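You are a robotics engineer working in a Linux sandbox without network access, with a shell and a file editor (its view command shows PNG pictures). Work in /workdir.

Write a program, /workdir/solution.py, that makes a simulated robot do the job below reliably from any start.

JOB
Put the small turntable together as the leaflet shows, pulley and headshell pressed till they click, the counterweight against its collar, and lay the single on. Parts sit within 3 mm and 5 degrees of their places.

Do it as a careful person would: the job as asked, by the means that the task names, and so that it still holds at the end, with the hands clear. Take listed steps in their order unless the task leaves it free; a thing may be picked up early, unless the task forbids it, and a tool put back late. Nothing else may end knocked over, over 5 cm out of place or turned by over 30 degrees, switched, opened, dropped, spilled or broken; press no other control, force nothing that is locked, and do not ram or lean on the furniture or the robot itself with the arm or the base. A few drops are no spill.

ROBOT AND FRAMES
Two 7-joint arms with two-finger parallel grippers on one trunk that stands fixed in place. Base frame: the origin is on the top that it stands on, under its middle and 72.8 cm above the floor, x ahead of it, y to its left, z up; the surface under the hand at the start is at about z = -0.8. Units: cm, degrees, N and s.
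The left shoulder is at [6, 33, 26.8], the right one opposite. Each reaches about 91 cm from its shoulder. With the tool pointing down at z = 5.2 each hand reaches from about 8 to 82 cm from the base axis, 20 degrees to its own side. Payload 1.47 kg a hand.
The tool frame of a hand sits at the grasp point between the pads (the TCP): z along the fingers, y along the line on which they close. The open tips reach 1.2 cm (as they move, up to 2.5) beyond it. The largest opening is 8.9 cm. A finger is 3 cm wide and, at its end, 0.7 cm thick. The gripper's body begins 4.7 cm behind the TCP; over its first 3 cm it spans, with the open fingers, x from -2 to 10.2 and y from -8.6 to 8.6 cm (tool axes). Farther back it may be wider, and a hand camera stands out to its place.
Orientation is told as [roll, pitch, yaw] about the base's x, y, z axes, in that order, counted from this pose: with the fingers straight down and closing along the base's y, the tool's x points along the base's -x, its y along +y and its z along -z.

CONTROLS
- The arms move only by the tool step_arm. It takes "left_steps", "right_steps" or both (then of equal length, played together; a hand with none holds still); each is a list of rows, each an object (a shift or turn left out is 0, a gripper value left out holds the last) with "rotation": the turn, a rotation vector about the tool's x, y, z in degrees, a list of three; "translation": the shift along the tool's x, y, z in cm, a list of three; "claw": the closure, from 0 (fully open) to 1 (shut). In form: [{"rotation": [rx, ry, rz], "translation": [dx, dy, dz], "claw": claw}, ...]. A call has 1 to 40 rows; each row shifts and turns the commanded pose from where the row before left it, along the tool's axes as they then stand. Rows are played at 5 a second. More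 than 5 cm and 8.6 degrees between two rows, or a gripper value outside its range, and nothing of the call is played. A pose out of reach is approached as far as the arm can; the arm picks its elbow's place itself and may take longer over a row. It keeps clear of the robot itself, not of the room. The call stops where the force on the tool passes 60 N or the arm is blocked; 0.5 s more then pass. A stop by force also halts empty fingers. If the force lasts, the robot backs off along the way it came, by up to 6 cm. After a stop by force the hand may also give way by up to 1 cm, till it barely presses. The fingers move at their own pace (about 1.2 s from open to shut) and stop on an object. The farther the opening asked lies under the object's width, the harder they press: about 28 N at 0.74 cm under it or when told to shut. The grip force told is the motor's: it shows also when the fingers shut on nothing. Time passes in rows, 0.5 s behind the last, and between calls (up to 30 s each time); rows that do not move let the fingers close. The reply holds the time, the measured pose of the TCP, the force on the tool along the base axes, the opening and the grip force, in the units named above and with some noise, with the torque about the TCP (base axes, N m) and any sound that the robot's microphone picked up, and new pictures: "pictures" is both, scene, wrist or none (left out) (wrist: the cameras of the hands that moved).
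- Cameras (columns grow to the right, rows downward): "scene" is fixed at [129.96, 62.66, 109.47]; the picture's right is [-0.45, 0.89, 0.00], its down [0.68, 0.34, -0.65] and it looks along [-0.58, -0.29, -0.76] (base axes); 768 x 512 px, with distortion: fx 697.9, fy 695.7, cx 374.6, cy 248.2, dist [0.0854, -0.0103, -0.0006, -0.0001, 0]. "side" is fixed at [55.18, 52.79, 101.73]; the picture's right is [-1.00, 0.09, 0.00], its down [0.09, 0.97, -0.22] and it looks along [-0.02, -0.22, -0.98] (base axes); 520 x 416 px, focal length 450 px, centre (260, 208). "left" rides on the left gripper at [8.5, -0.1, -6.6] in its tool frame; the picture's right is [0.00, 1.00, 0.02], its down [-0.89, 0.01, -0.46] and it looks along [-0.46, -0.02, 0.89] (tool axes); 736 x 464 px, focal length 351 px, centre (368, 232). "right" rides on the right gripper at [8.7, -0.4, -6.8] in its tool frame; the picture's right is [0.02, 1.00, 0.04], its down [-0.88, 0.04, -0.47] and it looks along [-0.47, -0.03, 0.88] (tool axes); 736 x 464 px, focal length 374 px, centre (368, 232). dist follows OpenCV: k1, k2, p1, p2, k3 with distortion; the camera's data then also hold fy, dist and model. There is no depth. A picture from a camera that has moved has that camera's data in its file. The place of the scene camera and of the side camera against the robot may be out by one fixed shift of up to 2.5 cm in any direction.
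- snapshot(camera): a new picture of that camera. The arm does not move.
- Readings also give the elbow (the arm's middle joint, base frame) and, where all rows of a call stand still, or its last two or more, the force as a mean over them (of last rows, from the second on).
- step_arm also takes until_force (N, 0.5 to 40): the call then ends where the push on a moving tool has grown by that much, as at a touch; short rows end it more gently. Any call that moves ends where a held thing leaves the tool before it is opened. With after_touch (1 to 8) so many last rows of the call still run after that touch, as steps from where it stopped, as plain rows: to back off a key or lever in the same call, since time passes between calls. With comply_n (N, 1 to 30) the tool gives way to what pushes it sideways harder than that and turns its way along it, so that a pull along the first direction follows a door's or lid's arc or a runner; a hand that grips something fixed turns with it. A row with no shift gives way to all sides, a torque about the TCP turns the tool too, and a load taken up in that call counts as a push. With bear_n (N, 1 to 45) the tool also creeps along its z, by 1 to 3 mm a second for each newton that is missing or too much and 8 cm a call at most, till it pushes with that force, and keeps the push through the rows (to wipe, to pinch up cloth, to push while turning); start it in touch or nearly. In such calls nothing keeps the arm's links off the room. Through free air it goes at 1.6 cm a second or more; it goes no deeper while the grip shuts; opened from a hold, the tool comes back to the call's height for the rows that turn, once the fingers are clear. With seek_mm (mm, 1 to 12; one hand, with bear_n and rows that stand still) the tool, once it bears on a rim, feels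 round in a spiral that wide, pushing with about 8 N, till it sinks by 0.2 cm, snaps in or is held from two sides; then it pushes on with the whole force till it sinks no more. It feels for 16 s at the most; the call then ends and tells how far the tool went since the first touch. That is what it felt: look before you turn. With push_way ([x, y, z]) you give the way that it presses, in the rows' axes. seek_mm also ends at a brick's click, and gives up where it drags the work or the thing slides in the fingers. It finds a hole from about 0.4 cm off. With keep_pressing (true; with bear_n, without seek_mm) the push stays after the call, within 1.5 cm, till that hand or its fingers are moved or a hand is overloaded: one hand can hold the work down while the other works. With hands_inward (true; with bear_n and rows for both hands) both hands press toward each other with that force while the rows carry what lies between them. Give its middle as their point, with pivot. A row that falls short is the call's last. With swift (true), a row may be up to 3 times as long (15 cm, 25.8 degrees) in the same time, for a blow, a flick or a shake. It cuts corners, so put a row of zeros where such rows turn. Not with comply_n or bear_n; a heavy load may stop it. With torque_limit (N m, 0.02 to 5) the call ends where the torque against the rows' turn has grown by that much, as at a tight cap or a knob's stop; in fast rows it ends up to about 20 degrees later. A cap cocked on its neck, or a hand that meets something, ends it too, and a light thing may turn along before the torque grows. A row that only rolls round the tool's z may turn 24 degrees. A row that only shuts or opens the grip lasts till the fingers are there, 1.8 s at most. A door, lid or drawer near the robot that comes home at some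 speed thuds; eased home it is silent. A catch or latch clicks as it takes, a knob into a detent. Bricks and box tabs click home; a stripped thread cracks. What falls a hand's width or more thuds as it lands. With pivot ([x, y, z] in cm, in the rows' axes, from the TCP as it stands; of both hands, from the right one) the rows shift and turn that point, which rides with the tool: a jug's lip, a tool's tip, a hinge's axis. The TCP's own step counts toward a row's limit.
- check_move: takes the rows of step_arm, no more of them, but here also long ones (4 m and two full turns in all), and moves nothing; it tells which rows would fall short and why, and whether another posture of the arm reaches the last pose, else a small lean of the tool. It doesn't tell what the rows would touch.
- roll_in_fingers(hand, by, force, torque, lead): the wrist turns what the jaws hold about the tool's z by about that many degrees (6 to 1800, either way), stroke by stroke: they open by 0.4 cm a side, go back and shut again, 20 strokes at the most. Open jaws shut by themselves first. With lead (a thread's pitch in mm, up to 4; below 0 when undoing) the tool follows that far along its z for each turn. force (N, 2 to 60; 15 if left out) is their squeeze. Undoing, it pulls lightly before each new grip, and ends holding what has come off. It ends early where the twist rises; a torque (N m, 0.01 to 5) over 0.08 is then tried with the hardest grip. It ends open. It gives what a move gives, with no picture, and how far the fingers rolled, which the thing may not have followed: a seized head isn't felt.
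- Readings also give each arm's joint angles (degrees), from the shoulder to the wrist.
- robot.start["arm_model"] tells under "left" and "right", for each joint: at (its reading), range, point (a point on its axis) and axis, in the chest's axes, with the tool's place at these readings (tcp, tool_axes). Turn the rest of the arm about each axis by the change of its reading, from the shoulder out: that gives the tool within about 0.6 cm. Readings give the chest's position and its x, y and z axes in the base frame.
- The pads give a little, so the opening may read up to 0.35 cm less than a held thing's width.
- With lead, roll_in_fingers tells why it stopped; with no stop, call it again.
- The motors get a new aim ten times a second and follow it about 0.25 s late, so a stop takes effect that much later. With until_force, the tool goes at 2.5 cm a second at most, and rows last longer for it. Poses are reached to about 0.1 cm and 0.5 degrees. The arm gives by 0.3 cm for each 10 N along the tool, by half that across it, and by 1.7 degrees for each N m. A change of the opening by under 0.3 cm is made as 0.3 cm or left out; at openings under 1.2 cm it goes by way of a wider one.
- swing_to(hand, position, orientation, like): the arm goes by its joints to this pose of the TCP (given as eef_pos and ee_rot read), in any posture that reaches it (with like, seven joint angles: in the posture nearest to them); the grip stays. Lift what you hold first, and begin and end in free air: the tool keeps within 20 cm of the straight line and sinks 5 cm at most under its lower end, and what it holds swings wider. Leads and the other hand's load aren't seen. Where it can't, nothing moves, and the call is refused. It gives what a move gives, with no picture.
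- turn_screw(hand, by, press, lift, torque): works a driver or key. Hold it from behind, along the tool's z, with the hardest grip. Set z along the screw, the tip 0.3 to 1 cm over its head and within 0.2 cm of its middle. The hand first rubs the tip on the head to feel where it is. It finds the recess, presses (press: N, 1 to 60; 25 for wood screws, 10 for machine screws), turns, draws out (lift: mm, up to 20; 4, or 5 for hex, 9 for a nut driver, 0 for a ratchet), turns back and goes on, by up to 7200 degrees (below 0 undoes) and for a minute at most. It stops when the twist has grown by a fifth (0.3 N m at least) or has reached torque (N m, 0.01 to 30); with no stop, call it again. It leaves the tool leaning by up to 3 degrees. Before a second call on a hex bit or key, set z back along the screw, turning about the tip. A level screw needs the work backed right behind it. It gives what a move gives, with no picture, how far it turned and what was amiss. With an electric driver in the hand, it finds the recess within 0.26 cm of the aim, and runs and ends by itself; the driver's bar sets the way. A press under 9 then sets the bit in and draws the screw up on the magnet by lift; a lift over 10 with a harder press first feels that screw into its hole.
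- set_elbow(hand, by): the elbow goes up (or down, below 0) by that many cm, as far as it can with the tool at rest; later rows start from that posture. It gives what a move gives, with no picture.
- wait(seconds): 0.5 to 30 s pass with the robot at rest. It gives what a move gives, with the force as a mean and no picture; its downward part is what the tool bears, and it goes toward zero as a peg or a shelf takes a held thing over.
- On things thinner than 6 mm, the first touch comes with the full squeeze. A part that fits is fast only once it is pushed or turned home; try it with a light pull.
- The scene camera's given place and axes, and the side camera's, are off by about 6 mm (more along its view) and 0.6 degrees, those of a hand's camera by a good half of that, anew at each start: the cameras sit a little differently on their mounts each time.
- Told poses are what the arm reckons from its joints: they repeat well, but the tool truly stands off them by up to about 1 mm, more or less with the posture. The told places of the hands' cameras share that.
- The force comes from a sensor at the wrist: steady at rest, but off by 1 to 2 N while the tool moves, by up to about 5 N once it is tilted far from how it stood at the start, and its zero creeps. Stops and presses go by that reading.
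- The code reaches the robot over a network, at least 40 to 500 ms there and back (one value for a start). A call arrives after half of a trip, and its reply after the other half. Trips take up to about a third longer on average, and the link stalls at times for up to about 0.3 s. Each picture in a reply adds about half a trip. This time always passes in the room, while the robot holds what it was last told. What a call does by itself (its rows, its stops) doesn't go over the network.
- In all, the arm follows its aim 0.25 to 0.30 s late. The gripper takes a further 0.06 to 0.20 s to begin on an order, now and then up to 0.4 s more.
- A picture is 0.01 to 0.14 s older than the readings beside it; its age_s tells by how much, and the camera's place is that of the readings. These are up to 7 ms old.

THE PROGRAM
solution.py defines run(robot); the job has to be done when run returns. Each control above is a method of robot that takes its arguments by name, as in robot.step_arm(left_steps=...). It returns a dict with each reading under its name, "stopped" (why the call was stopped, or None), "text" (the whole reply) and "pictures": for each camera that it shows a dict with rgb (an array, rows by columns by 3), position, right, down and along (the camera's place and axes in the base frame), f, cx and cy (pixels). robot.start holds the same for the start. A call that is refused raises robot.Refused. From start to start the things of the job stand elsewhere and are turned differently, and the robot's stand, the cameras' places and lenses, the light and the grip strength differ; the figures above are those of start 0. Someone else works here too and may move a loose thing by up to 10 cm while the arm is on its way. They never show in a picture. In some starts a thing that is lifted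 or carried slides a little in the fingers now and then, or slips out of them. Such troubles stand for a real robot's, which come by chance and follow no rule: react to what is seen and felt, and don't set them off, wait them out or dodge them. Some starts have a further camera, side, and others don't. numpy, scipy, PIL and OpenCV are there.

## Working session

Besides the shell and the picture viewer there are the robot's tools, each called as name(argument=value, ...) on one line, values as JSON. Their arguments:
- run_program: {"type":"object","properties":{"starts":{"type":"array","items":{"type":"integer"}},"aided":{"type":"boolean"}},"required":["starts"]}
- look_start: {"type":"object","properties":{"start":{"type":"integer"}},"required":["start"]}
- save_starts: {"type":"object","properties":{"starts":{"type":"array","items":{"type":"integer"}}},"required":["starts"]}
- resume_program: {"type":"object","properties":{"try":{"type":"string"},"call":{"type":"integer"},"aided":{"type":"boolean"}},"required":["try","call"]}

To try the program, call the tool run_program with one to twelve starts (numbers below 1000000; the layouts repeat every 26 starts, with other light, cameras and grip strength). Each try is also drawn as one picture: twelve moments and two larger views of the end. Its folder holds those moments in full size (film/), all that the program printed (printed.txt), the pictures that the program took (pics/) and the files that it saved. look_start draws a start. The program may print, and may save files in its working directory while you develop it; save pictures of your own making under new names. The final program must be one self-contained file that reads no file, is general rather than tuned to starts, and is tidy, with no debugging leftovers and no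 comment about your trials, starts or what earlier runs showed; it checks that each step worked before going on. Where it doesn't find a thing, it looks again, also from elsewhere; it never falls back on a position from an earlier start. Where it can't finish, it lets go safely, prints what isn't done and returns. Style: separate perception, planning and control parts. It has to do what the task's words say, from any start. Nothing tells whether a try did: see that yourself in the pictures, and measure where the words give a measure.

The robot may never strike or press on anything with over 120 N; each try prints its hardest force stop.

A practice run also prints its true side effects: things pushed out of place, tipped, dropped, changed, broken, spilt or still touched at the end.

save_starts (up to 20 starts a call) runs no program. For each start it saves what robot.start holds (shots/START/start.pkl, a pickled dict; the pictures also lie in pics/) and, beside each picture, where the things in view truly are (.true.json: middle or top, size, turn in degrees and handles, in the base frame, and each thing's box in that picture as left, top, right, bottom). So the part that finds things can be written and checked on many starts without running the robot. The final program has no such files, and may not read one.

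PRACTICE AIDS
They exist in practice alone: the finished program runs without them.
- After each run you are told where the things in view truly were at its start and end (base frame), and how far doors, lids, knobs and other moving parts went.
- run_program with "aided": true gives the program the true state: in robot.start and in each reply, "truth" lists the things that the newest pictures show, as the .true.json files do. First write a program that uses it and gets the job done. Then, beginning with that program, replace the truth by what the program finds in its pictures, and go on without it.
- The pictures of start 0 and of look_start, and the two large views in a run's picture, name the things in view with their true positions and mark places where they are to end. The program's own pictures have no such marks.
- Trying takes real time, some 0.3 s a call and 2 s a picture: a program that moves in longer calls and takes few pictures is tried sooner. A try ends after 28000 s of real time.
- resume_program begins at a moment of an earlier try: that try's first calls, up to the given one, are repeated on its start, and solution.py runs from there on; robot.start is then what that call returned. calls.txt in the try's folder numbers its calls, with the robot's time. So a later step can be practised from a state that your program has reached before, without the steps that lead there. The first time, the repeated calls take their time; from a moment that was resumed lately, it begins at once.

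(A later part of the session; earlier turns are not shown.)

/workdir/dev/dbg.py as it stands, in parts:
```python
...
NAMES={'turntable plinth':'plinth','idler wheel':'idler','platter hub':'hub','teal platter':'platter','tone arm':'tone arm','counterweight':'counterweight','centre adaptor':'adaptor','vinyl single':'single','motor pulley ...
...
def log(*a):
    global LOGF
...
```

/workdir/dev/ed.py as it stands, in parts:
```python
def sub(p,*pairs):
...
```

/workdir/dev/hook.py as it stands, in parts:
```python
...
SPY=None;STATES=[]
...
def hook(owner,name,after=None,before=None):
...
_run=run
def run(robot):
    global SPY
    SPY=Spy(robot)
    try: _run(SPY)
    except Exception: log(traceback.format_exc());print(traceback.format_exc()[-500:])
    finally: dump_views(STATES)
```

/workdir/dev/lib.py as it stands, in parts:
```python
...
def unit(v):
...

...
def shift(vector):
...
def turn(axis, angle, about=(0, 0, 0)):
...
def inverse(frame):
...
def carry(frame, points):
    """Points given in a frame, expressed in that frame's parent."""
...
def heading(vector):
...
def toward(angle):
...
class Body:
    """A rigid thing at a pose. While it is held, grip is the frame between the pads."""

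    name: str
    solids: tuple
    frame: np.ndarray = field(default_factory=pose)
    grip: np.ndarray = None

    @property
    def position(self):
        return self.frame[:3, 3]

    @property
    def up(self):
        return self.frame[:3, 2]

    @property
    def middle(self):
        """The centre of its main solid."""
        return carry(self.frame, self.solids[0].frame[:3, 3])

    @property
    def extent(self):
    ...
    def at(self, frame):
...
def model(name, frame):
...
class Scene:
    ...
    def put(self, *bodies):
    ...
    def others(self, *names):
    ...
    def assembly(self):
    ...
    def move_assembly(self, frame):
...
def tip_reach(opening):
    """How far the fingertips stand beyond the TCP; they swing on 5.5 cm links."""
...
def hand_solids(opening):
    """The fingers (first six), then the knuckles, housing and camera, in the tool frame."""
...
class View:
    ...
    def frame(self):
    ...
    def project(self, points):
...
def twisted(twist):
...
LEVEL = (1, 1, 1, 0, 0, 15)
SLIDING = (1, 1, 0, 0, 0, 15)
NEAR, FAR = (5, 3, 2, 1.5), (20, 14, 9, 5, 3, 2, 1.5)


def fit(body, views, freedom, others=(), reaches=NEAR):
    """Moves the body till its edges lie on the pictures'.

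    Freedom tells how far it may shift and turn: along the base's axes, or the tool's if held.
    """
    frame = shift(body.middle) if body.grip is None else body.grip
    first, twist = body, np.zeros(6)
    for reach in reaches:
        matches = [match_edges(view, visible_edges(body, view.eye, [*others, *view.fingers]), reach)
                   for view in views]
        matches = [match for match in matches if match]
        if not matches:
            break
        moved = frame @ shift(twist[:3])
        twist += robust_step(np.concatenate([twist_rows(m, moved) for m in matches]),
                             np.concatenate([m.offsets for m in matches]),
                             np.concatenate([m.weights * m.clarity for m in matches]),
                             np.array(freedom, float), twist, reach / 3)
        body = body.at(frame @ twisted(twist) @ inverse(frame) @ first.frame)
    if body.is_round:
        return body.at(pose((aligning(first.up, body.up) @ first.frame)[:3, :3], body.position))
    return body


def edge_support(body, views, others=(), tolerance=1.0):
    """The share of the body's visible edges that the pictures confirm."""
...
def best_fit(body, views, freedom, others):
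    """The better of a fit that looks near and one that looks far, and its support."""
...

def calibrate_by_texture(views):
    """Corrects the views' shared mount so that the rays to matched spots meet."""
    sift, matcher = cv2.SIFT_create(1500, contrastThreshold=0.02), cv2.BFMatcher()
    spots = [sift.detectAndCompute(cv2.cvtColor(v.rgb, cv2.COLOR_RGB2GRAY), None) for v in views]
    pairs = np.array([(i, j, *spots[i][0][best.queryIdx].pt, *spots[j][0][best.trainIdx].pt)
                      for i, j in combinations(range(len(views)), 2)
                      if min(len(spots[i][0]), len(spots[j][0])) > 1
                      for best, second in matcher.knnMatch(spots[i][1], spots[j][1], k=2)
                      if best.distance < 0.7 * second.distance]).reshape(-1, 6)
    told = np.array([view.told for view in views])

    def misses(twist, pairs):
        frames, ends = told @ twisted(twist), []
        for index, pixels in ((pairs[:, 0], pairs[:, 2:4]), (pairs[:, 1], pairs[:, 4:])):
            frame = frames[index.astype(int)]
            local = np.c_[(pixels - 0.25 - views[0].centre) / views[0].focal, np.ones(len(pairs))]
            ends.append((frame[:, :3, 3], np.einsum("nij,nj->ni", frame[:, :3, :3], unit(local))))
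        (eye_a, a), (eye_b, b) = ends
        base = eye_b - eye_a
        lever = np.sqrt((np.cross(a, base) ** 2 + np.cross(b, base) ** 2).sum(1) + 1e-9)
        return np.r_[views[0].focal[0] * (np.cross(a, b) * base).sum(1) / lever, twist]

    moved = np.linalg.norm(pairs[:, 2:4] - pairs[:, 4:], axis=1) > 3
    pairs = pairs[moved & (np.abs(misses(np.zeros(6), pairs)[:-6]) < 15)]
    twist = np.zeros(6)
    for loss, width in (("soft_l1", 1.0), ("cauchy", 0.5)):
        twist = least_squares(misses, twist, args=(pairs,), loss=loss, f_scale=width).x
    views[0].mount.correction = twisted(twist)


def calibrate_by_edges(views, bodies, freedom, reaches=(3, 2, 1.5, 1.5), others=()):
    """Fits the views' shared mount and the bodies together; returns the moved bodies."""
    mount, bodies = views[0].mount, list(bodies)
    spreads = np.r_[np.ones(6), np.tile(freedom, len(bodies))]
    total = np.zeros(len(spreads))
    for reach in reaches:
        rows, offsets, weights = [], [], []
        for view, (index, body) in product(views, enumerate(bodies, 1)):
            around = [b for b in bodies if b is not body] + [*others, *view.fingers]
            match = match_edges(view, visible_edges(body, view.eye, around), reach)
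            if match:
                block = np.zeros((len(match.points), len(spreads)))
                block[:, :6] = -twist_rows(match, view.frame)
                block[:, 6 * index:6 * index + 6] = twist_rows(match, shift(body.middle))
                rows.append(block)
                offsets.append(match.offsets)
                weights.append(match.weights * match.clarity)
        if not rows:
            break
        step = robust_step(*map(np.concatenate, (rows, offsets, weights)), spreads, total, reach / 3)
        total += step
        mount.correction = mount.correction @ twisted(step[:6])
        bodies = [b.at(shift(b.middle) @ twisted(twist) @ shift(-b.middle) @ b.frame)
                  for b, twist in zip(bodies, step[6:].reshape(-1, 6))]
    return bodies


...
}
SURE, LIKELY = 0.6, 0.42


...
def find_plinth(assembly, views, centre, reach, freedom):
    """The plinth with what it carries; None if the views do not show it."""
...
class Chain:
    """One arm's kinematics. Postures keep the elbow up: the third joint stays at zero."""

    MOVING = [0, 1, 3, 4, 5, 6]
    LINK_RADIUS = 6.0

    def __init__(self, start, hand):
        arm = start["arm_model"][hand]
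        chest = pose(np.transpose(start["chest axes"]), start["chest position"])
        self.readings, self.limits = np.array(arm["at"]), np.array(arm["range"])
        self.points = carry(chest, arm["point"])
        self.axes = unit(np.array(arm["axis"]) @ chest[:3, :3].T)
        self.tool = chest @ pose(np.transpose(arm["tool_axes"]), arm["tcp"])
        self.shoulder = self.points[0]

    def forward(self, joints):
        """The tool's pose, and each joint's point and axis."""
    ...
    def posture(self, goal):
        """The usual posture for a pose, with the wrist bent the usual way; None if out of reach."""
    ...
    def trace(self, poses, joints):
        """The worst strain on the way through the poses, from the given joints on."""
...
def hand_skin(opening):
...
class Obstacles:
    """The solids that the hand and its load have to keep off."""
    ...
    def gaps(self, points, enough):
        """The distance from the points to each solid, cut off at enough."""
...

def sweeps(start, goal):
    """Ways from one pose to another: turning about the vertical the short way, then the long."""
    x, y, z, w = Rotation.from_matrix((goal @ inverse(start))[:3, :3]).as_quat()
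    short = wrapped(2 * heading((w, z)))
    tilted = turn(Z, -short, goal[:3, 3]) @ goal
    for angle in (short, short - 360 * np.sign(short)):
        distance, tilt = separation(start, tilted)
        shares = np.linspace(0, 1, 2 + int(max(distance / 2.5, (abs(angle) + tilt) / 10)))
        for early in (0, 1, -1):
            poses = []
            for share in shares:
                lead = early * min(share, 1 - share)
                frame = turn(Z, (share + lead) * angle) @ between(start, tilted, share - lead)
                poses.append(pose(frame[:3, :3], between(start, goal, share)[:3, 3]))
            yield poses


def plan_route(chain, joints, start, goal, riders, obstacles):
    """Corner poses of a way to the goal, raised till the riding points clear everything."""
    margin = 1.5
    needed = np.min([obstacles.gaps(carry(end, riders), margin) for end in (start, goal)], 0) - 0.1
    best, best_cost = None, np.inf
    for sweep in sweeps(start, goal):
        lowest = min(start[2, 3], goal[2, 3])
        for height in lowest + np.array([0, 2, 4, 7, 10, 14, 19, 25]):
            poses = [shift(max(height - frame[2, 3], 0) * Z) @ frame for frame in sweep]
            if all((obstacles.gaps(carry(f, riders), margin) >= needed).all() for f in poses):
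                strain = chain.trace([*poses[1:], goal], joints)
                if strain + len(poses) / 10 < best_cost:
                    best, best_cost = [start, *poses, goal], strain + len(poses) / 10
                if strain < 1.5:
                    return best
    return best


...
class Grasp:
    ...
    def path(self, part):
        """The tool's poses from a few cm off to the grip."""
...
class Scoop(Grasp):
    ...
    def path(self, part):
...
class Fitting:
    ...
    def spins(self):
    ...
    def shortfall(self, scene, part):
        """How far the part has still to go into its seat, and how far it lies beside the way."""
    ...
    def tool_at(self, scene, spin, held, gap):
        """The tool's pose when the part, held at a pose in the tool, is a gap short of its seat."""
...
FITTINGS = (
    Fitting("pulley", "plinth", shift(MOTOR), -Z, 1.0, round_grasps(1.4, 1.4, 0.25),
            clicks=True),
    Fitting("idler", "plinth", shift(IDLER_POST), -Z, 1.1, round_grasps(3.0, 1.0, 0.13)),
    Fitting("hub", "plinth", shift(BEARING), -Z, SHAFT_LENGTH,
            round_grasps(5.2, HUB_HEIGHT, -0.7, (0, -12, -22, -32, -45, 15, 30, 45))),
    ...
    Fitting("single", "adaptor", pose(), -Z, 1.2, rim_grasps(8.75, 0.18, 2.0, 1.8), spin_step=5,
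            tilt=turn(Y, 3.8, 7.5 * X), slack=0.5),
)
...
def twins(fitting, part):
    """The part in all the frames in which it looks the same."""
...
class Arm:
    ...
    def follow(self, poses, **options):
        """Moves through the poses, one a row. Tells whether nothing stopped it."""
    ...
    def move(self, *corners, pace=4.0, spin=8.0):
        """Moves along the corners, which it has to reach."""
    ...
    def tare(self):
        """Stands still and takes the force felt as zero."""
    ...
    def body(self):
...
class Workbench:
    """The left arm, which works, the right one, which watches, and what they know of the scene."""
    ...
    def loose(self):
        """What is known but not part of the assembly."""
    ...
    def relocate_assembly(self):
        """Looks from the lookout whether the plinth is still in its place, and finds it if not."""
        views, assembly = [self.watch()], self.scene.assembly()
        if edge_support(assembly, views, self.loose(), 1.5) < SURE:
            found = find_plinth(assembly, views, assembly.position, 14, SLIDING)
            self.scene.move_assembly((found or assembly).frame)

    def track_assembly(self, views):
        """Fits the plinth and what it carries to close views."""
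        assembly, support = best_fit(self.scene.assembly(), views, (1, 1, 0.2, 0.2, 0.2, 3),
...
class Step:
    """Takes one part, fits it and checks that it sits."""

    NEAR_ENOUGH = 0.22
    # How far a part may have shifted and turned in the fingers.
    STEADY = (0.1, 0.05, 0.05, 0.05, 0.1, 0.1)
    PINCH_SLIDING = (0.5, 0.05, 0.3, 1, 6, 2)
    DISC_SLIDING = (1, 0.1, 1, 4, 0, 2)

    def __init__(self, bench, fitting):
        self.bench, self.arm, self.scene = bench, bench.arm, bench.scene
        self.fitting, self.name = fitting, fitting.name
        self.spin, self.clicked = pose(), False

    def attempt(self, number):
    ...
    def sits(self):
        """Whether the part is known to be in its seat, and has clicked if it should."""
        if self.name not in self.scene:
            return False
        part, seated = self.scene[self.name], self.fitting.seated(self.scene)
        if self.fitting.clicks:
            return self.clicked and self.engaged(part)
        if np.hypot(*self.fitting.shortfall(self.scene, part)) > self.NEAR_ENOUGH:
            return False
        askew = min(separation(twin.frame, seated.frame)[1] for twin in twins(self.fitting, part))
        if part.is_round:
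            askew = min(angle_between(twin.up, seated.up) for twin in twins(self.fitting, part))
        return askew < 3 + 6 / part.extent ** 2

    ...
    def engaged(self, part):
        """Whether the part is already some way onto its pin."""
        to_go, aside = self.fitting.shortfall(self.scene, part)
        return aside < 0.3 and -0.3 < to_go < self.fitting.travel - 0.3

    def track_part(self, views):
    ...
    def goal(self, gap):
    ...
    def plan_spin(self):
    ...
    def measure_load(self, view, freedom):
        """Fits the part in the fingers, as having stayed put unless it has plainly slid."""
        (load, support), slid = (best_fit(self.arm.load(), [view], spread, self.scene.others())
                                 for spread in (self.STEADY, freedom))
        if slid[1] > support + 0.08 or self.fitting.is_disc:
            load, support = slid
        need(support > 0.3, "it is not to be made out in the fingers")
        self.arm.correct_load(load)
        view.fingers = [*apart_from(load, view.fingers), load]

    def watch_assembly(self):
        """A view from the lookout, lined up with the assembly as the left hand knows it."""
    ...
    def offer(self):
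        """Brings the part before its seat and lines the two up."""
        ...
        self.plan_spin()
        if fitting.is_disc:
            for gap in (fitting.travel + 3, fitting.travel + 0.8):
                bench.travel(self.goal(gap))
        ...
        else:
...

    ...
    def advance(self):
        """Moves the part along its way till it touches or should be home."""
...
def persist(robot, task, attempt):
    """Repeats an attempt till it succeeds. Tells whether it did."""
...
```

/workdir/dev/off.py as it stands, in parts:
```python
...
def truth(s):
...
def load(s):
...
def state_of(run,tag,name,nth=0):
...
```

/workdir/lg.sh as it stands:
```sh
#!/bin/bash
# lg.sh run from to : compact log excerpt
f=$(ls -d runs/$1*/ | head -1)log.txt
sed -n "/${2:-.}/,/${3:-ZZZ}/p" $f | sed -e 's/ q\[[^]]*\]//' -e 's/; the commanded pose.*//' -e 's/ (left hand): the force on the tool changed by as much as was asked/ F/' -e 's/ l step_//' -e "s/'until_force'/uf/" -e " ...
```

```bash
cd /workdir && W=190 ./lg.sh 013_start4 "push_home counter" "attempt 1 counter" | head -20;  W=190 ./lg.sh 013_start4 "offer single" "attempt 1 single" | head -50
```

```text
-- push_home counterweight @180
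  #181 309.9 3  p[49.55,4.41,11.65] r[0.3,0.0,-79.5] F[0.0,0.1,0.2] w2.41 
to_go: 2.70 
  ~ counterweight [49.5, 4.8, 9.6] -> [49.4, 5.2, 9.7] -170.0 90
  #182 312.3 31 {uf: 4} p[49.49,4.82,11.72] r[0.3,0.0,-79.5] F[0.4,-1.1,0.4] w2.41 stopped in row 9 F
to_go: 2.28 
  ~ plinth [56.7, 17.8, 5.4] -> [56.6, 18.3, 5.4] -170.0 0
  ~ idler [63.0, 21.4, 6.9] -> [62.9, 21.9, 6.9] 106.0 0
  ~ hub [60.1, 18.4, 7.3] -> [60.0, 18.9, 7.3] 161.0 0
  ~ platter [60.1, 18.4, 8.3] -> [60.1, 18.9, 8.3] 118.0 0
  ~ tone arm [47.8, 13.9, 8.8] -> [47.6, 14.5, 8.8] -169.0 90
  ~ counterweight [49.4, 5.2, 9.7] -> [48.8, 8.2, 9.7] -170.0 90
  ~ adaptor [67.9, 35.2, 1.2] -> [67.9, 35.5, 1.2] -30.0 0
  ~ single [84.0, 21.4, 3.1] -> [84.0, 21.7, 3.1] 29.0 0
  ~ pulley [64.6, 23.1, 6.8] -> [64.6, 23.5, 6.8] 164.0 0
  ~ headshell [37.5, 32.7, 1.6] -> [37.5, 33.2, 1.6] 55.0 90
  ~ board [58.0, 22.4, 2.9] -> [58.0, 22.8, 2.9] -174.0 0
  #183 324.9 5 {'bear_n': 8,'seek_mm': 3} p[48.81,7.86,11.81] r[-0.6,-1.0,-79.6] F[-0.8,-0.5,0.5] w2.35 the left tool went since the first touch: [-0.15, 0.66, -0.02] | stopped in row 5 (lef
to_go: -0.83 
  ~ counterweight [48.8, 8.2, 9.7] -> [48.9, 7.6, 9.8] -170.0 90
-- offer single @320
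  ~ single [84.4, 21.4, 7.7] -> [60.4, 18.7, 13.6] 23.0 4
  #321 559.1 8  p[54.21,25.82,14.31] r[85.9,0.1,-140.2] F[0.3,-0.6,0.6] w0.17 
-- measure single @322 held [0.   0.   9.19]
best_fit: 0.76 single [60.37 18.77 13.65] tilt 4.1 yaw -50.2 ERR [-0.13  0.07  0.05] (tilt 4 yaw 23.0) 
best_fit: 0.83 single [60.46 18.77 13.61] tilt 4.1 yaw -50.2 ERR [-0.04  0.07  0.01] (tilt 4 yaw 23.0) 
measure_load: single [60.46 18.77 13.61] tilt 4.1 yaw -50.2 ERR [-0.04  0.07  0.01] (tilt 4 yaw 23.0) | held [ 0.28 -0.02  9.44] [0. 1. 0.] 
  ~ single [60.5, 18.7, 13.6] -> [60.1, 18.7, 11.4] 23.0 4
  #323 561.0 2  p[53.88,25.75,12.11] r[85.9,0.1,-140.2] F[0.2,-0.5,0.8] w0.17 
-- measure single @324 held [ 0.28 -0.02  9.44]
best_fit: 0.83 single [60.08 18.69 11.41] tilt 4.1 yaw -50.2 ERR [-0.02 -0.01  0.01] (tilt 4 yaw 23.0) 
best_fit: 0.84 single [60.08 18.71 11.37] tilt 4.1 yaw -50.2 ERR [-0.02  0.01 -0.03] (tilt 4 yaw 23.0) 
measure_load: single [60.08 18.71 11.37] tilt 4.1 yaw -50.2 ERR [-0.02  0.01 -0.03] (tilt 4 yaw 23.0) | held [ 0.26 -0.07  9.4 ] [-0.  1. -0.] 
  ~ single [60.1, 18.7, 11.4] -> [60.1, 18.7, 11.0] 23.0 4
  #325 562.6 1  p[53.87,25.74,11.69] r[85.9,0.1,-140.2] F[0.4,-0.5,0.7] w0.17 
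  #326 563.7 1  p[53.97,25.82,11.66] r[85.9,0.1,-140.2] F[0.2,-0.6,0.9] w0.17 
  #327 564.6 1  p[53.97,25.81,11.66] r[85.9,0.1,-140.2] F[0.1,-0.7,0.8] w0.17 
  #328 565.5 1  p[53.87,25.75,11.54] r[85.9,0.1,-140.2] F[0.2,-0.6,0.8] w0.17 
  #329 566.5 1  p[53.9,25.74,11.67] r[85.8,-0.3,-140.8] F[0.2,-0.5,0.8] w0.17 
-- push_home single @329
  #330 567.8 3  p[53.91,25.76,11.66] r[85.8,-0.3,-140.7] F[0.2,-0.6,0.7] w0.17 
to_go: 1.55 
  ~ single [60.1, 18.6, 10.9] -> [60.1, 18.6, 10.2] 23.0 3
  #331 571.4 19 {uf: 4} p[53.98,25.8,10.71] r[86.1,0.0,-140.6] F[0.5,-0.1,2.6] w0.17 stopped in row 15 F
best_fit: 0.78 single [60.13 18.71 10.19] tilt 2.5 yaw -50.6 ERR [ 0.03  0.11 -0.01] (tilt 3 yaw 23.0) 
  #333 572.8 1  p[53.93,25.78,10.9] r[85.9,-0.1,-140.7] F[0.2,-0.5,1.1] w0.17 
to_go: 0.79 
  #334 579.9 32  p[53.93,25.73,10.48] r[86.2,-0.4,-140.7] F[0.3,-0.5,4.8] w0.25 
to_go: 0.37 
  #335 582.2 8 {uf: 4} p[53.88,25.75,10.03] r[86.3,-0.4,-140.6] F[-0.5,0.9,6.1] w0.31 
best_fit: 0.82 single [60.09 18.69 10.29] tilt 3.3 yaw -50.6 ERR [-0.01  0.09 -0.11] (tilt 3 yaw 23.0) 
  #337 583.6 1  p[53.89,25.72,10.22] r[86.1,-0.4,-140.6] F[0.6,0.0,4.1] w0.28 
to_go: 0.11 
  #338 590.8 32  p[53.84,25.69,10.15] r[86.1,-0.4,-140.8] F[-0.6,0.0,5.0] w0.28 
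to_go: 0.04 
  #339 592.3 4 {uf: 4} p[53.89,25.69,9.96] r[86.3,-0.5,-140.8] F[-1.0,0.4,6.1] w0.31 
best_fit: 0.82 single [60.11 18.65 10.32] tilt 4.0 yaw -50.8 ERR [ 0.01  0.15 -0.08] (tilt 4 yaw 23.0) 
  #341 593.7 1  p[53.86,25.69,10.2] r[86.0,-0.5,-140.7] F[0.3,-0.3,4.1] w0.28 
to_go: 0.09 
  #342 600.8 32  p[53.85,25.65,10.2] r[86.1,-0.4,-140.7] F[0.5,-0.7,4.2] w0.28 
-- let_go single @342
  #343 602.4 1  p[53.93,25.72,10.02] r[85.6,-0.4,-140.7] F[0.5,-0.7,1.1] w0.81 
  #344 604.5 7  p[51.36,28.81,10.34] r[85.6,-0.4,-140.7] F[0.5,-0.8,1.0] w0.81 
best_fit: 0.43 single [60.42 18.68  8.9 ] tilt 0.9 yaw -170.3 ERR [ 0.32  0.28 -1.3 ] (tilt 10 yaw 23.0) 
sits: False [0.03 0.35] 
==== -- attempt 1 single @345
-- offer single @366
  ~ single [60.3, 17.8, 14.6] -> [60.4, 18.4, 13.4] 47.0 5
  #367 647.6 6  p[54.12,25.75,14.17] r[85.5,0.2,-140.1] F[0.0,-0.3,0.5] w0.17 
-- measure single @368 held [0.   0.   9.19]
```

```bash
cd /workdir && W=190 ./lg.sh 013_start4 "offer adaptor" "offer single" | grep -v "^  #" | head -30; grep -n "adaptor\|~ hub\|~ plinth" runs/013_start4/log.txt | tail -12 | cut -c1-150; python3 - <<'E'
import sys;sys.path.insert(0,'dev')
from off import *
a=state_of('013_start4','push_home','single')
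for n in ('hub','adaptor','platter'):print(n,a.S[n].middle,a.S[n].up)
import re
ims=[]
for l in open('runs/013_start4/log.txt'):
    m=re.match(r'  #(\d+) snap right v(\d+)',l)
    if m and int(m[1]) in (324,332,336,345):
        v=a.V[int(m[2])];c=v.project(a.S['adaptor'].middle+0.7*Z).astype(int)
        ims.append(cv2.resize(v.rgb[c[1]-45:c[1]+45,c[0]-45:c[0]+45],None,fx=4,fy=4,interpolation=cv2.INTER_CUBIC))
cv2.imwrite('/tmp/m.png',np.hstack(ims)[...,::-1])
E
```

```text
-- offer adaptor @294
  ~ adaptor [67.9, 35.4, 5.3] -> [55.6, 20.2, 17.8] -87.0 0
-- measure adaptor @296 held [ 0.   -0.    1.92]
best_fit: 0.79 adaptor [55.65 20.24 17.89] tilt 0.2 yaw -20.1 ERR [0.05 0.04 0.09] (tilt 1 yaw -86.0) 
best_fit: 0.83 adaptor [55.62 20.25 17.85] tilt 0.8 yaw -20.1 ERR [0.02 0.05 0.05] (tilt 1 yaw -86.0) 
measure_load: adaptor [55.65 20.24 17.89] tilt 0.2 yaw -20.1 ERR [0.05 0.04 0.09] (tilt 1 yaw -86.0) | held [ 0.   -0.12  1.91] [ 0.  0. -1.] 
best_fit: 0.72 plinth [56.64 18.26  5.55] tilt 0.4 yaw -170.4 ERR [0.14 0.06 0.15] (tilt 0 yaw -170.0) 
  ~ adaptor [55.6, 20.2, 17.8] -> [60.0, 18.8, 11.6] -87.0 1
-- measure adaptor @298 held [ 0.   -0.12  1.91]
best_fit: 0.71 adaptor [60.04 18.76 11.66] tilt 0.6 yaw -20.3 ERR [ 0.04 -0.04  0.06] (tilt 1 yaw -87.0) 
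best_fit: 0.76 adaptor [60.02 18.76 11.65] tilt 0.6 yaw -20.3 ERR [ 0.02 -0.04  0.05] (tilt 1 yaw -87.0) 
measure_load: adaptor [60.04 18.76 11.66] tilt 0.6 yaw -20.3 ERR [ 0.04 -0.04  0.06] (tilt 1 yaw -87.0) | held [-0.01 -0.06  1.88] [ 0. -0. -1.] 
best_fit: 0.61 plinth [56.57 18.24  5.48] tilt 0.4 yaw -170.3 ERR [0.07 0.04 0.08] (tilt 0 yaw -170.0) 
best_fit: 0.55 hub [60.08 18.78  7.28] tilt 0.4 yaw -170.3 ERR [ 0.08 -0.02 -0.02] (tilt 0 yaw 161.0) 
  ~ adaptor [60.0, 18.8, 11.6] -> [60.1, 18.8, 10.7] -87.0 1
-- push_home adaptor @299
to_go: 1.38 
  ~ adaptor [60.1, 18.8, 10.8] -> [60.1, 18.8, 9.6] -87.0 1
to_go: 0.17 
-- let_go adaptor @301
best_fit: 0.70 adaptor [60.03 18.8   9.61] tilt 0.9 yaw -170.3 ERR [0.03 0.   0.11] (tilt 0 yaw -87.0) 
sits: True [0.13 0.07] 
==== -- attempt 0 single @304
sits: False [-5.75 24.02] 
-- take single @304
plan_picking: grasp 0 side 46 cost 0.2 
best_fit: 0.75 single [83.98 21.41  3.05] tilt 0.9 yaw -44.2 ERR [-0.12 -0.19 -0.05] (tilt 0 yaw 29.0) 
track_part: single [84.02 21.37  2.99] tilt 0.0 yaw -44.2 ERR [-0.08 -0.23 -0.11] (tilt 0 yaw 29.0) 
best_fit: 0.73 single [83.99 21.41  2.97] tilt 0.4 yaw -44.2 ERR [-0.11 -0.19 -0.13] (tilt 0 yaw 29.0) 
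track_part: single [83.98 21.46  3.01] tilt 0.0 yaw -44.2 ERR [-0.12 -0.14 -0.09] (tilt 0 yaw 29.0) 
585:best_fit: 0.83 adaptor [55.62 20.25 17.85] tilt 0.8 yaw -20.1 ERR [0.02 0.05 0.05] (tilt 1 yaw -86.0) 
586:measure_load: adaptor [55.65 20.24 17.89] tilt 0.2 yaw -20.1 ERR [0.05 0.04 0.09] (tilt 1 yaw -86.0) | held [ 0.   -0.12  1.91] [ 0.  0. -1.] 
588:  ~ adaptor [55.6, 20.2, 17.8] -> [60.0, 18.8, 11.6] -87.0 1
591:-- measure adaptor @298 held [ 0.   -0.12  1.91]
592:best_fit: 0.71 adaptor [60.04 18.76 11.66] tilt 0.6 yaw -20.3 ERR [ 0.04 -0.04  0.06] (tilt 1 yaw -87.0) 
593:best_fit: 0.76 adaptor [60.02 18.76 11.65] tilt 0.6 yaw -20.3 ERR [ 0.02 -0.04  0.05] (tilt 1 yaw -87.0) 
594:measure_load: adaptor [60.04 18.76 11.66] tilt 0.6 yaw -20.3 ERR [ 0.04 -0.04  0.06] (tilt 1 yaw -87.0) | held [-0.01 -0.06  1.88] [ 0. -0. -1.] 
597:  ~ adaptor [60.0, 18.8, 11.6] -> [60.1, 18.8, 10.7] -87.0 1
599:-- push_home adaptor @299
602:  ~ adaptor [60.1, 18.8, 10.8] -> [60.1, 18.8, 9.6] -87.0 1
605:-- let_go adaptor @301
609:best_fit: 0.70 adaptor [60.03 18.8   9.61] tilt 0.9 yaw -170.3 ERR [0.03 0.   0.11] (tilt 0 yaw -87.0) 
hub [60.08 18.78  6.98] [-0.   -0.01  1.  ]
adaptor [60.08 18.77  9.48] [-0.   -0.01  1.  ]
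platter [60.01 18.81  8.3 ] [-0.01 -0.    1.  ]
```

View /tmp/m.png

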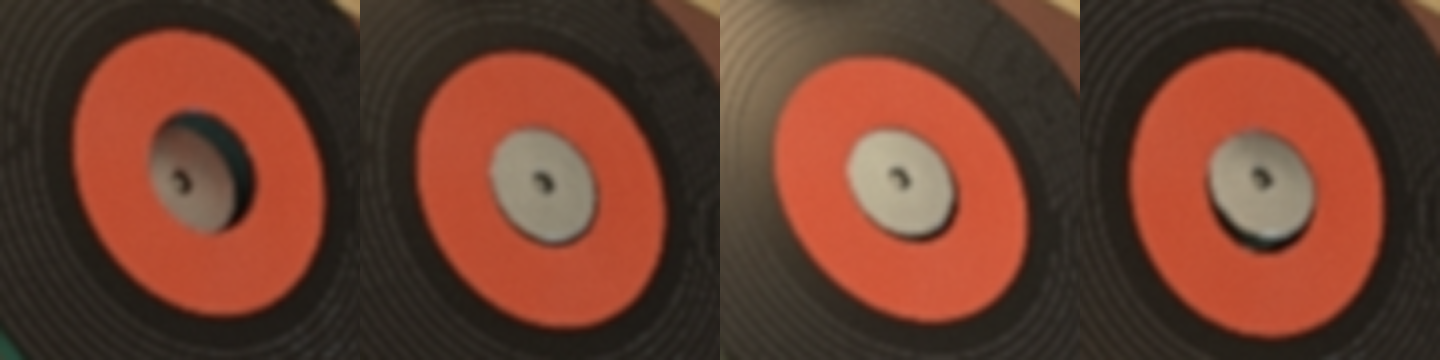

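```bash
cd /workdir && cat >> dev/off.py <<'E'
def why(a,name,part,grasp):
    bodies=[*a.S.others(name),Body('hand',hand_solids(8.9),a.rtool),model('leaflet',a.S['board'].frame)]
    path=grasp.path(part)
    g=min((min(Obstacles([b]).gaps(carry(f,hand_skin(grasp.opening)),2).min() for f in path),b.name) for b in bodies)
    q=a.chain.posture(path[0])
    return '%s %.2f q%s %s'%(g[1],g[0],None if q is None else q.round().astype(int),'' if q is None else round(a.chain.trace(path,q),1))
E
python3 - <<'E'
import sys;sys.path.insert(0,'dev')
from off import *
a=state_of('013_start6','take','single');F=FITTINGS[8];print(a.S['single'].position,a.S['plinth'].position,heading(a.S['plinth'].frame[:3,0]))
for p in twins(F,a.S['single']):
    h=heading(p.frame[:3,0])
    if -85<h<-25 or 20<h<70: print(round(h),[why(a,'single',p,g) for g in F.grasps[::2]])
a=state_of('013_start7','take','hub',1);F=FITTINGS[2];print(a.S['hub'].position,a.S['hub'].up)
for p in twins(F,a.S['hub'])[::12]:
    for g in F.grasps: print(round(heading((p.frame@g.tool)[:3,0])),(p.frame@g.tool)[:3,2],why(a,'hub',p,g))
E
```

```text
[82.3  11.5   2.83] [54.99 10.89  0.5 ] 174.0360489934494
-83 ['board 0.23 qNone ', 'board 0.23 qNone ']
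-78 ['board -0.62 q[ -6  71   0  46  60  70 -20] 1.2', 'board -0.62 q[ -6  71   0  46  60  70 160] 1.5']
-73 ['board -0.75 q[ -5  63   0  62  65  63 -24] 0.0', 'board -0.75 q[ -5  63   0  62  65  63 156] 0.5']
-68 ['board -0.75 q[ -4  57   0  72  70  56 -27] 0.0', 'board -0.75 q[ -4  57   0  72  70  56 153] 0.3']
-63 ['board 0.23 q[ -2  52   0  80  75  50 -29] 0.0', 'plinth 0.03 q[ -2  52   0  80  75  50 151] 0.2']
-58 ['board 0.23 q[  0  48   0  87  82  45 -32] 0.0', 'plinth 0.04 q[  0  48   0  87  82  45 148] 0.1']
-53 ['board 0.25 q[  2  45   0  92  89  40 -34] 0.0', 'plinth 0.04 q[  2  45   0  92  89  40 146] 0.1']
-48 ['board 0.57 q[  4  43   0  96  97  35 -37] 0.0', 'plinth -0.46 q[  4  43   0  96  97  35 143] 0.0']
-43 ['board 0.57 q[  6  41   0  99 105  30 -40] 0.1', 'plinth -0.51 q[  6  41   0  99 105  30 140] 0.1']
-38 ['plinth -0.50 q[  9  40   0 100 115  26 -45] 0.3', 'plinth -1.57 q[  9  40   0 100 115  26 135] 0.3']
-33 ['plinth -1.44 q[ 11  39   0 101 125  22 -50] 0.6', 'plinth -2.00 q[ 11  39   0 101 125  22 130] 0.6']
-28 ['plinth -2.00 q[ 13  39   0 101 137  18 -57] 1.1', 'plinth -2.00 q[ 13  39   0 101 137  18 123] 1.1']
22 ['plinth -1.98 q[  30   46    0   92  -88   40 -146] 0.1', 'leaflet -2.47 q[ 30  46   0  92 -88  40  34] 0.0']
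27 ['plinth -1.92 q[  32   49    0   86  -81   45 -148] 0.2', 'leaflet -3.45 q[ 32  49   0  86 -81  45  32] 0.0']
32 ['plinth -1.68 q[  34   52    0   80  -75   50 -151] 0.2', 'leaflet -4.28 q[ 34  52   0  80 -75  50  29] 0.0']
37 ['leaflet -2.36 q[  35   57    0   72  -70   56 -153] 0.3', 'leaflet -4.97 q[ 35  57   0  72 -70  56  27] 0.0']
42 ['leaflet -3.48 q[  37   63    0   61  -64   63 -156] 0.5', 'leaflet -5.59 q[ 37  63   0  61 -64  63  24] 0.0']
47 ['leaflet -4.46 q[  38   72    0   45  -60   71 -160] 1.7', 'leaflet -5.90 q[ 38  72   0  45 -60  71  20] 1.4']
52 ['leaflet -5.28 qNone ', 'leaflet -5.99 qNone ']
57 ['leaflet -5.95 qNone ', 'leaflet -5.97 qNone ']
62 ['leaflet -5.98 qNone ', 'leaflet -5.99 qNone ']
67 ['leaflet -6.00 qNone ', 'leaflet -6.00 qNone ']
[67.5  31.99  1.49] [-0.58 -0.11  0.81]
11 [ 0.58  0.11 -0.81] plinth -0.86 qNone 
11 [ 0.73  0.14 -0.67] plinth -0.92 q[   1   28    0  117 -145   15  154] 1.8
11 [ 0.83  0.16 -0.53] plinth -0.99 q[   4   27    0  124 -155   31  166] 2.0
11 [ 0.91  0.17 -0.37] plinth -1.39 q[   7   29    0  130 -159   49  172] 2.6
11 [ 0.97  0.18 -0.16] plinth -2.04 qNone 
11 [ 0.35  0.07 -0.93] plinth -0.30 q[  1  27   0 119 -18  14  28] 1.5
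11 [ 0.1   0.02 -0.99] plinth -0.26 q[  2  33   0 103  -2  39  14] 0.0
11 [-0.15 -0.03 -0.99] plinth -0.22 q[ 0 44  0 79  2 65 10] 0.0
-169 [ 0.58  0.11 -0.81] plinth -1.29 qNone 
-169 [ 0.4   0.07 -0.91] plinth -0.99 q[   0   27    0  121  -27    9 -144] inf
-169 [ 0.24  0.04 -0.97] plinth -0.31 q[   2   29    0  112   -7   25 -162] 1.2
-169 [ 0.07  0.01 -1.  ] plinth -0.25 q[   1   34    0  100   -1   42 -167] 1.2
-169 [-0.15 -0.03 -0.99] plinth -0.22 q[   0   44    0   79    2   65 -170] 1.5
-169 [ 0.76  0.14 -0.63] plinth -1.90 q[   2   27    0  119 -149   20  -21] 1.2
-169 [ 0.9   0.17 -0.41] plinth -2.04 q[   6   28    0  129 -158   45   -9] 0.9
-169 [ 0.97  0.18 -0.16] table -2.05 q[   9   36    0  134 -159   72   -3] 1.0
```

```bash
cd /workdir && python3 - <<'E'
import sys;sys.path.insert(0,'dev')
from off import *
a=state_of('013_start6','take','single');F=FITTINGS[8];g=F.grasps[0]
for n in ('hub','platter','adaptor','plinth'):print(n,a.S[n].position,a.S[n].up)
bodies=[*a.S.others('single'),Body('hand',hand_solids(8.9),a.rtool),model('leaflet',a.S['board'].frame)]
for spin in F.spins[::3]:
    path=[F.tool_at(a.S,spin,inverse(g.tool),gap) for gap in (2.2,1,0)]
    gp=min((min(Obstacles([b]).gaps(carry(f,hand_skin(g.width+F.slack)),2).min() for f in path),b.name) for b in bodies)
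    print(round(heading(path[0][:3,2])),gp[1],round(gp[0],2),a.chain.posture(path[0]) is not None,end=' | ')
print(path[-1][:3,3],carry(path[-1],tip_reach(.68)*Z)-a.S['platter'].position)
E
```

```text
hub [58.56 10.52  6.08] [ 0.01 -0.01  1.  ]
platter [58.49 10.45  7.69] [ 0.   -0.01  1.  ]
adaptor [58.58 10.51  8.68] [ 0.01 -0.01  1.  ]
plinth [54.99 10.89  0.5 ] [ 0.   -0.01  1.  ]
174 platter -0.02 False | -171 platter -0.02 False | -156 platter -0.02 False | -141 platter -0.02 False | -126 platter -0.02 False | -111 platter -0.02 True | -96 platter -0.01 True | -81 platter -0.0 True | -66 platter 0.01 True | -51 platter 0.02 True | -36 headshell -0.54 True | -21 plinth -0.5 False | -6 tone arm -0.39 True | 9 plinth -1.13 True | 24 plinth -1.27 True | 39 leaflet -4.43 True | 54 leaflet -5.99 True | 69 leaflet -5.99 True | 84 leaflet -5.99 False | 99 leaflet -6.0 False | 114 leaflet -5.99 False | 129 leaflet -6.0 False | 144 leaflet -5.46 False | 159 leaflet -2.52 False | [67.13  7.22  9.79] [ 6.34 -2.35  1.96]
```

```bash
cd /workdir && cat dev/ed.py build.sh
cat > dev/mkres.py <<'E'
import sys,pickle,glob,numpy as np
run,tag,name=sys.argv[1:4];nth=int(sys.argv[4]) if len(sys.argv)>4 else 0
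ST=pickle.load(open(glob.glob(f'/workdir/runs/{run}*/log.pkl')[0],'rb'))[1]
st=[s for s in ST if s[1].startswith(tag) and s[2]==name][nth]
def L(x):
    if isinstance(x,np.ndarray): return x.tolist()
    if isinstance(x,(list,tuple)): return [L(y) for y in x]
    return x
am=pickle.load(open('/workdir/shots/0/start.pkl','rb'))['arm_model']
open('/workdir/dev/state.py','w').write('ST=%r\nAM=%r\n'%(L(st),am));print('call',st[0])
E
cat > dev/resume.py <<'E'
def resumed(robot):
    robot.start={**robot.wait(seconds=0.5),'arm_model':AM,'pictures':{h:robot.snapshot(camera=h)['pictures'][h] for h in('left','right')}}
    b=Workbench(robot);A=np.array
    b.scene.put(*[model(n,A(f)) for n,f in ST[3] if n!='table']);b.scene.assembled=ST[4]
    if ST[5]: b.arm.held,b.arm.held_width=model(ST[5][0],A(ST[5][1])),b.arm.opening
    b.arm.aim=A(ST[6]);b.arm.mount.correction=A(ST[8]);b.arm.mount.deck=A(ST[9]);b.lookout.mount.correction=A(ST[10])
    return b
def run(robot):
    finish(robot,resumed(robot))
E
python3 - <<'E'
exec(open('dev/ed.py').read())
sub('40','''    LINK_RADIUS = 6.0
''','''    LINK_RADIUS = 6.0
    # How far the upper arm may lean back, where the room is not seen.
    BACKWARD_LEAN = 38.0
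''','''        self.points = carry(chest''','''        self.limits[1, 0] = -self.BACKWARD_LEAN
        self.points = carry(chest''',
'''def sweeps(start, goal):
    """Ways from one pose to another: turning about the vertical the short way, then the long."""
''','''def sweeps(chain, start, goal):
    """Ways between two poses: straight with a short or long turn, and along the joints' arcs."""
''','''            yield poses

''','''            yield poses
    ends = [chain.posture(frame) for frame in (start, goal)]
    if all(joints is not None for joints in ends):
        count = 3 + int(np.abs(ends[0] - ends[1]).max() / 3)
        yield [start, *(chain.forward(j)[0] for j in np.linspace(*ends, count)[1:-1]), goal]

''','margin = 1.5','margin = 3.0','sweeps(start, goal):\n        lowest','sweeps(chain, start, goal):\n        lowest')
sub('45','tilt=turn(Y, 3.8, 7.5 * X)','tilt=turn(Y, 4.6, 7.5 * X)')
sub('20','''def fit(body, views, freedom, others=(), reaches=NEAR):
    """Moves the body till its edges lie on the pictures'.

    Freedom tells how far it may shift and turn: along the base's axes, or the tool's if held.
    """
    frame = shift(body.middle) if body.grip is None else body.grip
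    first, twist''','''def nudged(body, twist):
    return body.at(body.pivot @ twisted(twist) @ inverse(body.pivot) @ body.frame)


def fit(body, views, freedom, others=(), reaches=NEAR):
    """Moves the body till its edges lie on the pictures'.

    Freedom tells how far it may shift along and turn about the axes of its pivot.
    """
    first, twist''','moved = frame @ shift(twist[:3])','moved = first.pivot @ shift(twist[:3])',
'body = body.at(frame @ twisted(twist) @ inverse(frame) @ first.frame)','body = nudged(first, twist)',
'''        bodies = [b.at(shift(b.middle) @ twisted(twist) @ shift(-b.middle) @ b.frame)
                  for b, twist in zip(bodies, step[6:].reshape(-1, 6))]
''','''        bodies = [nudged(body, twist) for body, twist in zip(bodies, step[6:].reshape(-1, 6))]
''','''def calibrate_by_texture''','''def wide_fit(body, views, freedom, others):
    """Like best_fit; where that finds little, it also sets out from poses round about."""
    best = best_fit(body, views, freedom, others)
    for amount, twist in product((-1.5, 1.5, -3, 3), np.diag(freedom)):
        if best[1] < SURE and (twist > (0.2, 0.2, 0.2, 1.5, 1.5, 1.5)).any():
            trial = best_fit(nudged(body, amount * twist), views, freedom, others)
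            best = trial if trial[1] > best[1] + 0.05 else best
    return best


def calibrate_by_texture''','''NEAR, FAR = ''','''SURE, LIKELY = 0.6, 0.42
NEAR, FAR = ''')
sub('32','SURE, LIKELY = 0.6, 0.42\n','')
sub('10','''    @property
    def extent(self):''','''    @property
    def pivot(self):
        """The frame in which it shifts and turns when it is fitted."""
        return shift(self.middle) if self.grip is None else self.grip

    @property
    def extent(self):''')
sub('70','''        if edge_support(assembly, views, self.loose(), 1.5) < SURE:
            found = find_plinth(assembly, views, assembly.position, 14, SLIDING)
            self.scene.move_assembly((found or assembly).frame)
''','''        if edge_support(assembly, views, self.loose(), 1.5) < SURE:
            found, support = wide_fit(assembly, views, SLIDING, self.loose())
            if support < LIKELY:
                found = find_plinth(assembly, views, assembly.position, 14, SLIDING) or assembly
            self.scene.move_assembly(found.frame)
''')
sub('20','SLIDING = (1, 1, 0, 0, 0, 15)','SLIDING = (1.5, 1.5, 0, 0, 0, 7)')
sub('80','''    NEAR_ENOUGH = 0.22
''','''    NEAR_ENOUGH = 0.25
''','PINCH_SLIDING = (0.5, 0.05, 0.3, 1, 6, 2)','PINCH_SLIDING = (0.5, 0.05, 0.3, 1, 6, 3)',
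'''        if np.hypot(*self.fitting.shortfall(self.scene, part)) > self.NEAR_ENOUGH:
''','''        to_go, aside = self.fitting.shortfall(self.scene, part)
        if not self.engaged(part) or max(to_go, aside) > self.NEAR_ENOUGH:
''','-0.3 < to_go <','-0.5 < to_go <',
'''        (load, support), slid = (best_fit(self.arm.load(), [view], spread, self.scene.others())
                                 for spread in (self.STEADY, freedom))
''','''        load, support = best_fit(self.arm.load(), [view], self.STEADY, self.scene.others())
        slid = wide_fit(self.arm.load(), [view], freedom, self.scene.others())
''','(fitting.travel + 3, fitting.travel + 0.8)','(fitting.travel + 3.5, fitting.travel + 0.8)',
'''def run(robot):
    bench = Workbench(robot)
    if persist(robot, "finding the work", bench.find_work):
        for fitting in FITTINGS:
            if not persist(robot, fitting.name, Step(bench, fitting).attempt):
                break
''','''def finish(robot, bench):
    for fitting in FITTINGS:
        if fitting.name not in bench.scene.assembled:
            if not persist(robot, fitting.name, Step(bench, fitting).attempt):
                break


def run(robot):
    bench = Workbench(robot)
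    if persist(robot, "finding the work", bench.find_work):
        finish(robot, bench)
''')
E
cat > dev/e6.py <<'E'
def run(robot):
    b=resumed(robot);arm=b.arm;F=FITTINGS[8];s=Step(b,F);s.plan_spin()
    T=lambda n:np.array([v for k,v in SPY.truth.items() if NAMES.get(k)==n][0]['centre'])
    arm.move(s.goal(2.2),pace=1)
    def spiral():
        arm.move(shift(-0.75*Z)@arm.aim,pace=.3);c=arm.aim
        sh=np.sqrt(np.linspace(0,1,41)[1:])
        return arm.follow([shift(0.42*u*toward(1440*u))@c for u in sh],until_force=4)
    def zigzag():
        f=unit(arm.aim[:3,2]*(1,1,0));sd=np.cross(Z,f)
        arm.move(shift(0.3*f)@arm.aim,shift(0.3*f-0.65*Z)@arm.aim,pace=.3);c=arm.aim
        return arm.follow([shift(-0.65*u*f+0.3*np.sin(u*8*np.pi)*sd)@c for u in np.linspace(0,1,41)[1:]],until_force=4)
    for strat in (spiral,zigzag):
        for k in range(8):
            s.measure_load(s.watch_assembly(),s.DISC_SLIDING)
            off=0.2*toward(45*k)
            arm.move(shift(off)@s.goal(1.2),pace=1);arm.tare()
            d0=T('single')-T('adaptor');p0=T('plinth')
            ok=strat();d1=T('single')-T('adaptor');f1=arm.force-arm.unloaded
            arm.move(arm.tool);s.advance();d2=T('single')-T('adaptor')
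            log('RES',strat.__name__,k,d0,'ran' if ok else 'stop',d1,f1,'end',d2,'plinth',T('plinth')-p0,'F',arm.force-arm.unloaded)
            arm.move(shift(2.2*Z)@arm.aim,pace=.3)
E
python3 dev/mkres.py 013_start4 push_home single && ./build.sh dev/dbg.py dev/state.py dev/resume.py dev/e6.py dev/hook.py
```

```text
def sub(p,*pairs):
    import glob
    p=glob.glob('/workdir/src/'+p+'*')[0] if p.isdigit() else p
    s=open(p).read()
    for a,b in zip(pairs[::2],pairs[1::2]):
        assert s.count(a)==1,(p,a,s.count(a));s=s.replace(a,b)
    open(p,'w').write(s)
#!/bin/bash
cd /workdir; cat src/[0-9]*.py > dev/lib.py; cat src/[0-9]*.py "$@" > solution.py
call 329
```

resume_program(try="013_start4", call=329, aided=true)

```text
start 4: the program ran to its end; ended at 867 s after 132 calls; force stops 0; side effects: deck single is still touched; picture: runs/014_start4/film.png
truly, at the start (base frame, cm): turntable plinth middle [56.7, 17.8, 5.4], turned -169.0 degrees; idler wheel middle [74.4, 38.0, 1.0], turned 31.0 degrees; platter hub middle [81.9, 37.3, 3.1], turned 143.0 degrees; teal platter middle [34.4, 15.8, 3.2], turned 117.0 degrees; tone arm middle [21.9, 19.3, 4.6], turned -173.0 degrees; counterweight middle [45.9, 32.3, 1.7], turned -173.0 degrees; centre adaptor middle [67.9, 35.2, 1.2], turned -29.0 degrees; vinyl single middle [84.0, 21.4, 3.1], turned 29.0 degrees; motor pulley middle [61.0, 37.3, 1.2], turned -143.0 degrees; headshell middle [37.5, 32.7, 1.6], turned 55.0 degrees; leaflet middle [62.3, -9.2, 12.9], turned -167.0 degrees; red work board middle [58.0, 22.4, 2.9], turned -173.0 degrees
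truly, at the end (base frame, cm): turntable plinth middle [56.5, 18.2, 5.4], turned -170.0 degrees; idler wheel middle [62.9, 21.8, 6.9], turned 105.0 degrees; platter hub middle [60.0, 18.8, 7.3], turned 157.0 degrees; teal platter middle [60.0, 18.8, 8.3], turned 114.0 degrees; tone arm middle [47.5, 14.5, 8.8], turned -171.0 degrees; counterweight middle [48.6, 8.1, 9.7], turned -171.0 degrees; centre adaptor middle [60.0, 18.8, 9.5], turned -70.0 degrees; vinyl single middle [59.3, 19.1, 11.3], turned 29.0 degrees; motor pulley middle [64.5, 23.4, 6.8], turned 164.0 degrees; headshell middle [45.3, 23.6, 9.6], turned -171.0 degrees; red work board middle [58.0, 22.6, 2.9], turned -174.0 degrees; leaflet middle [62.3, -9.2, 12.9], turned -167.0 degrees
```

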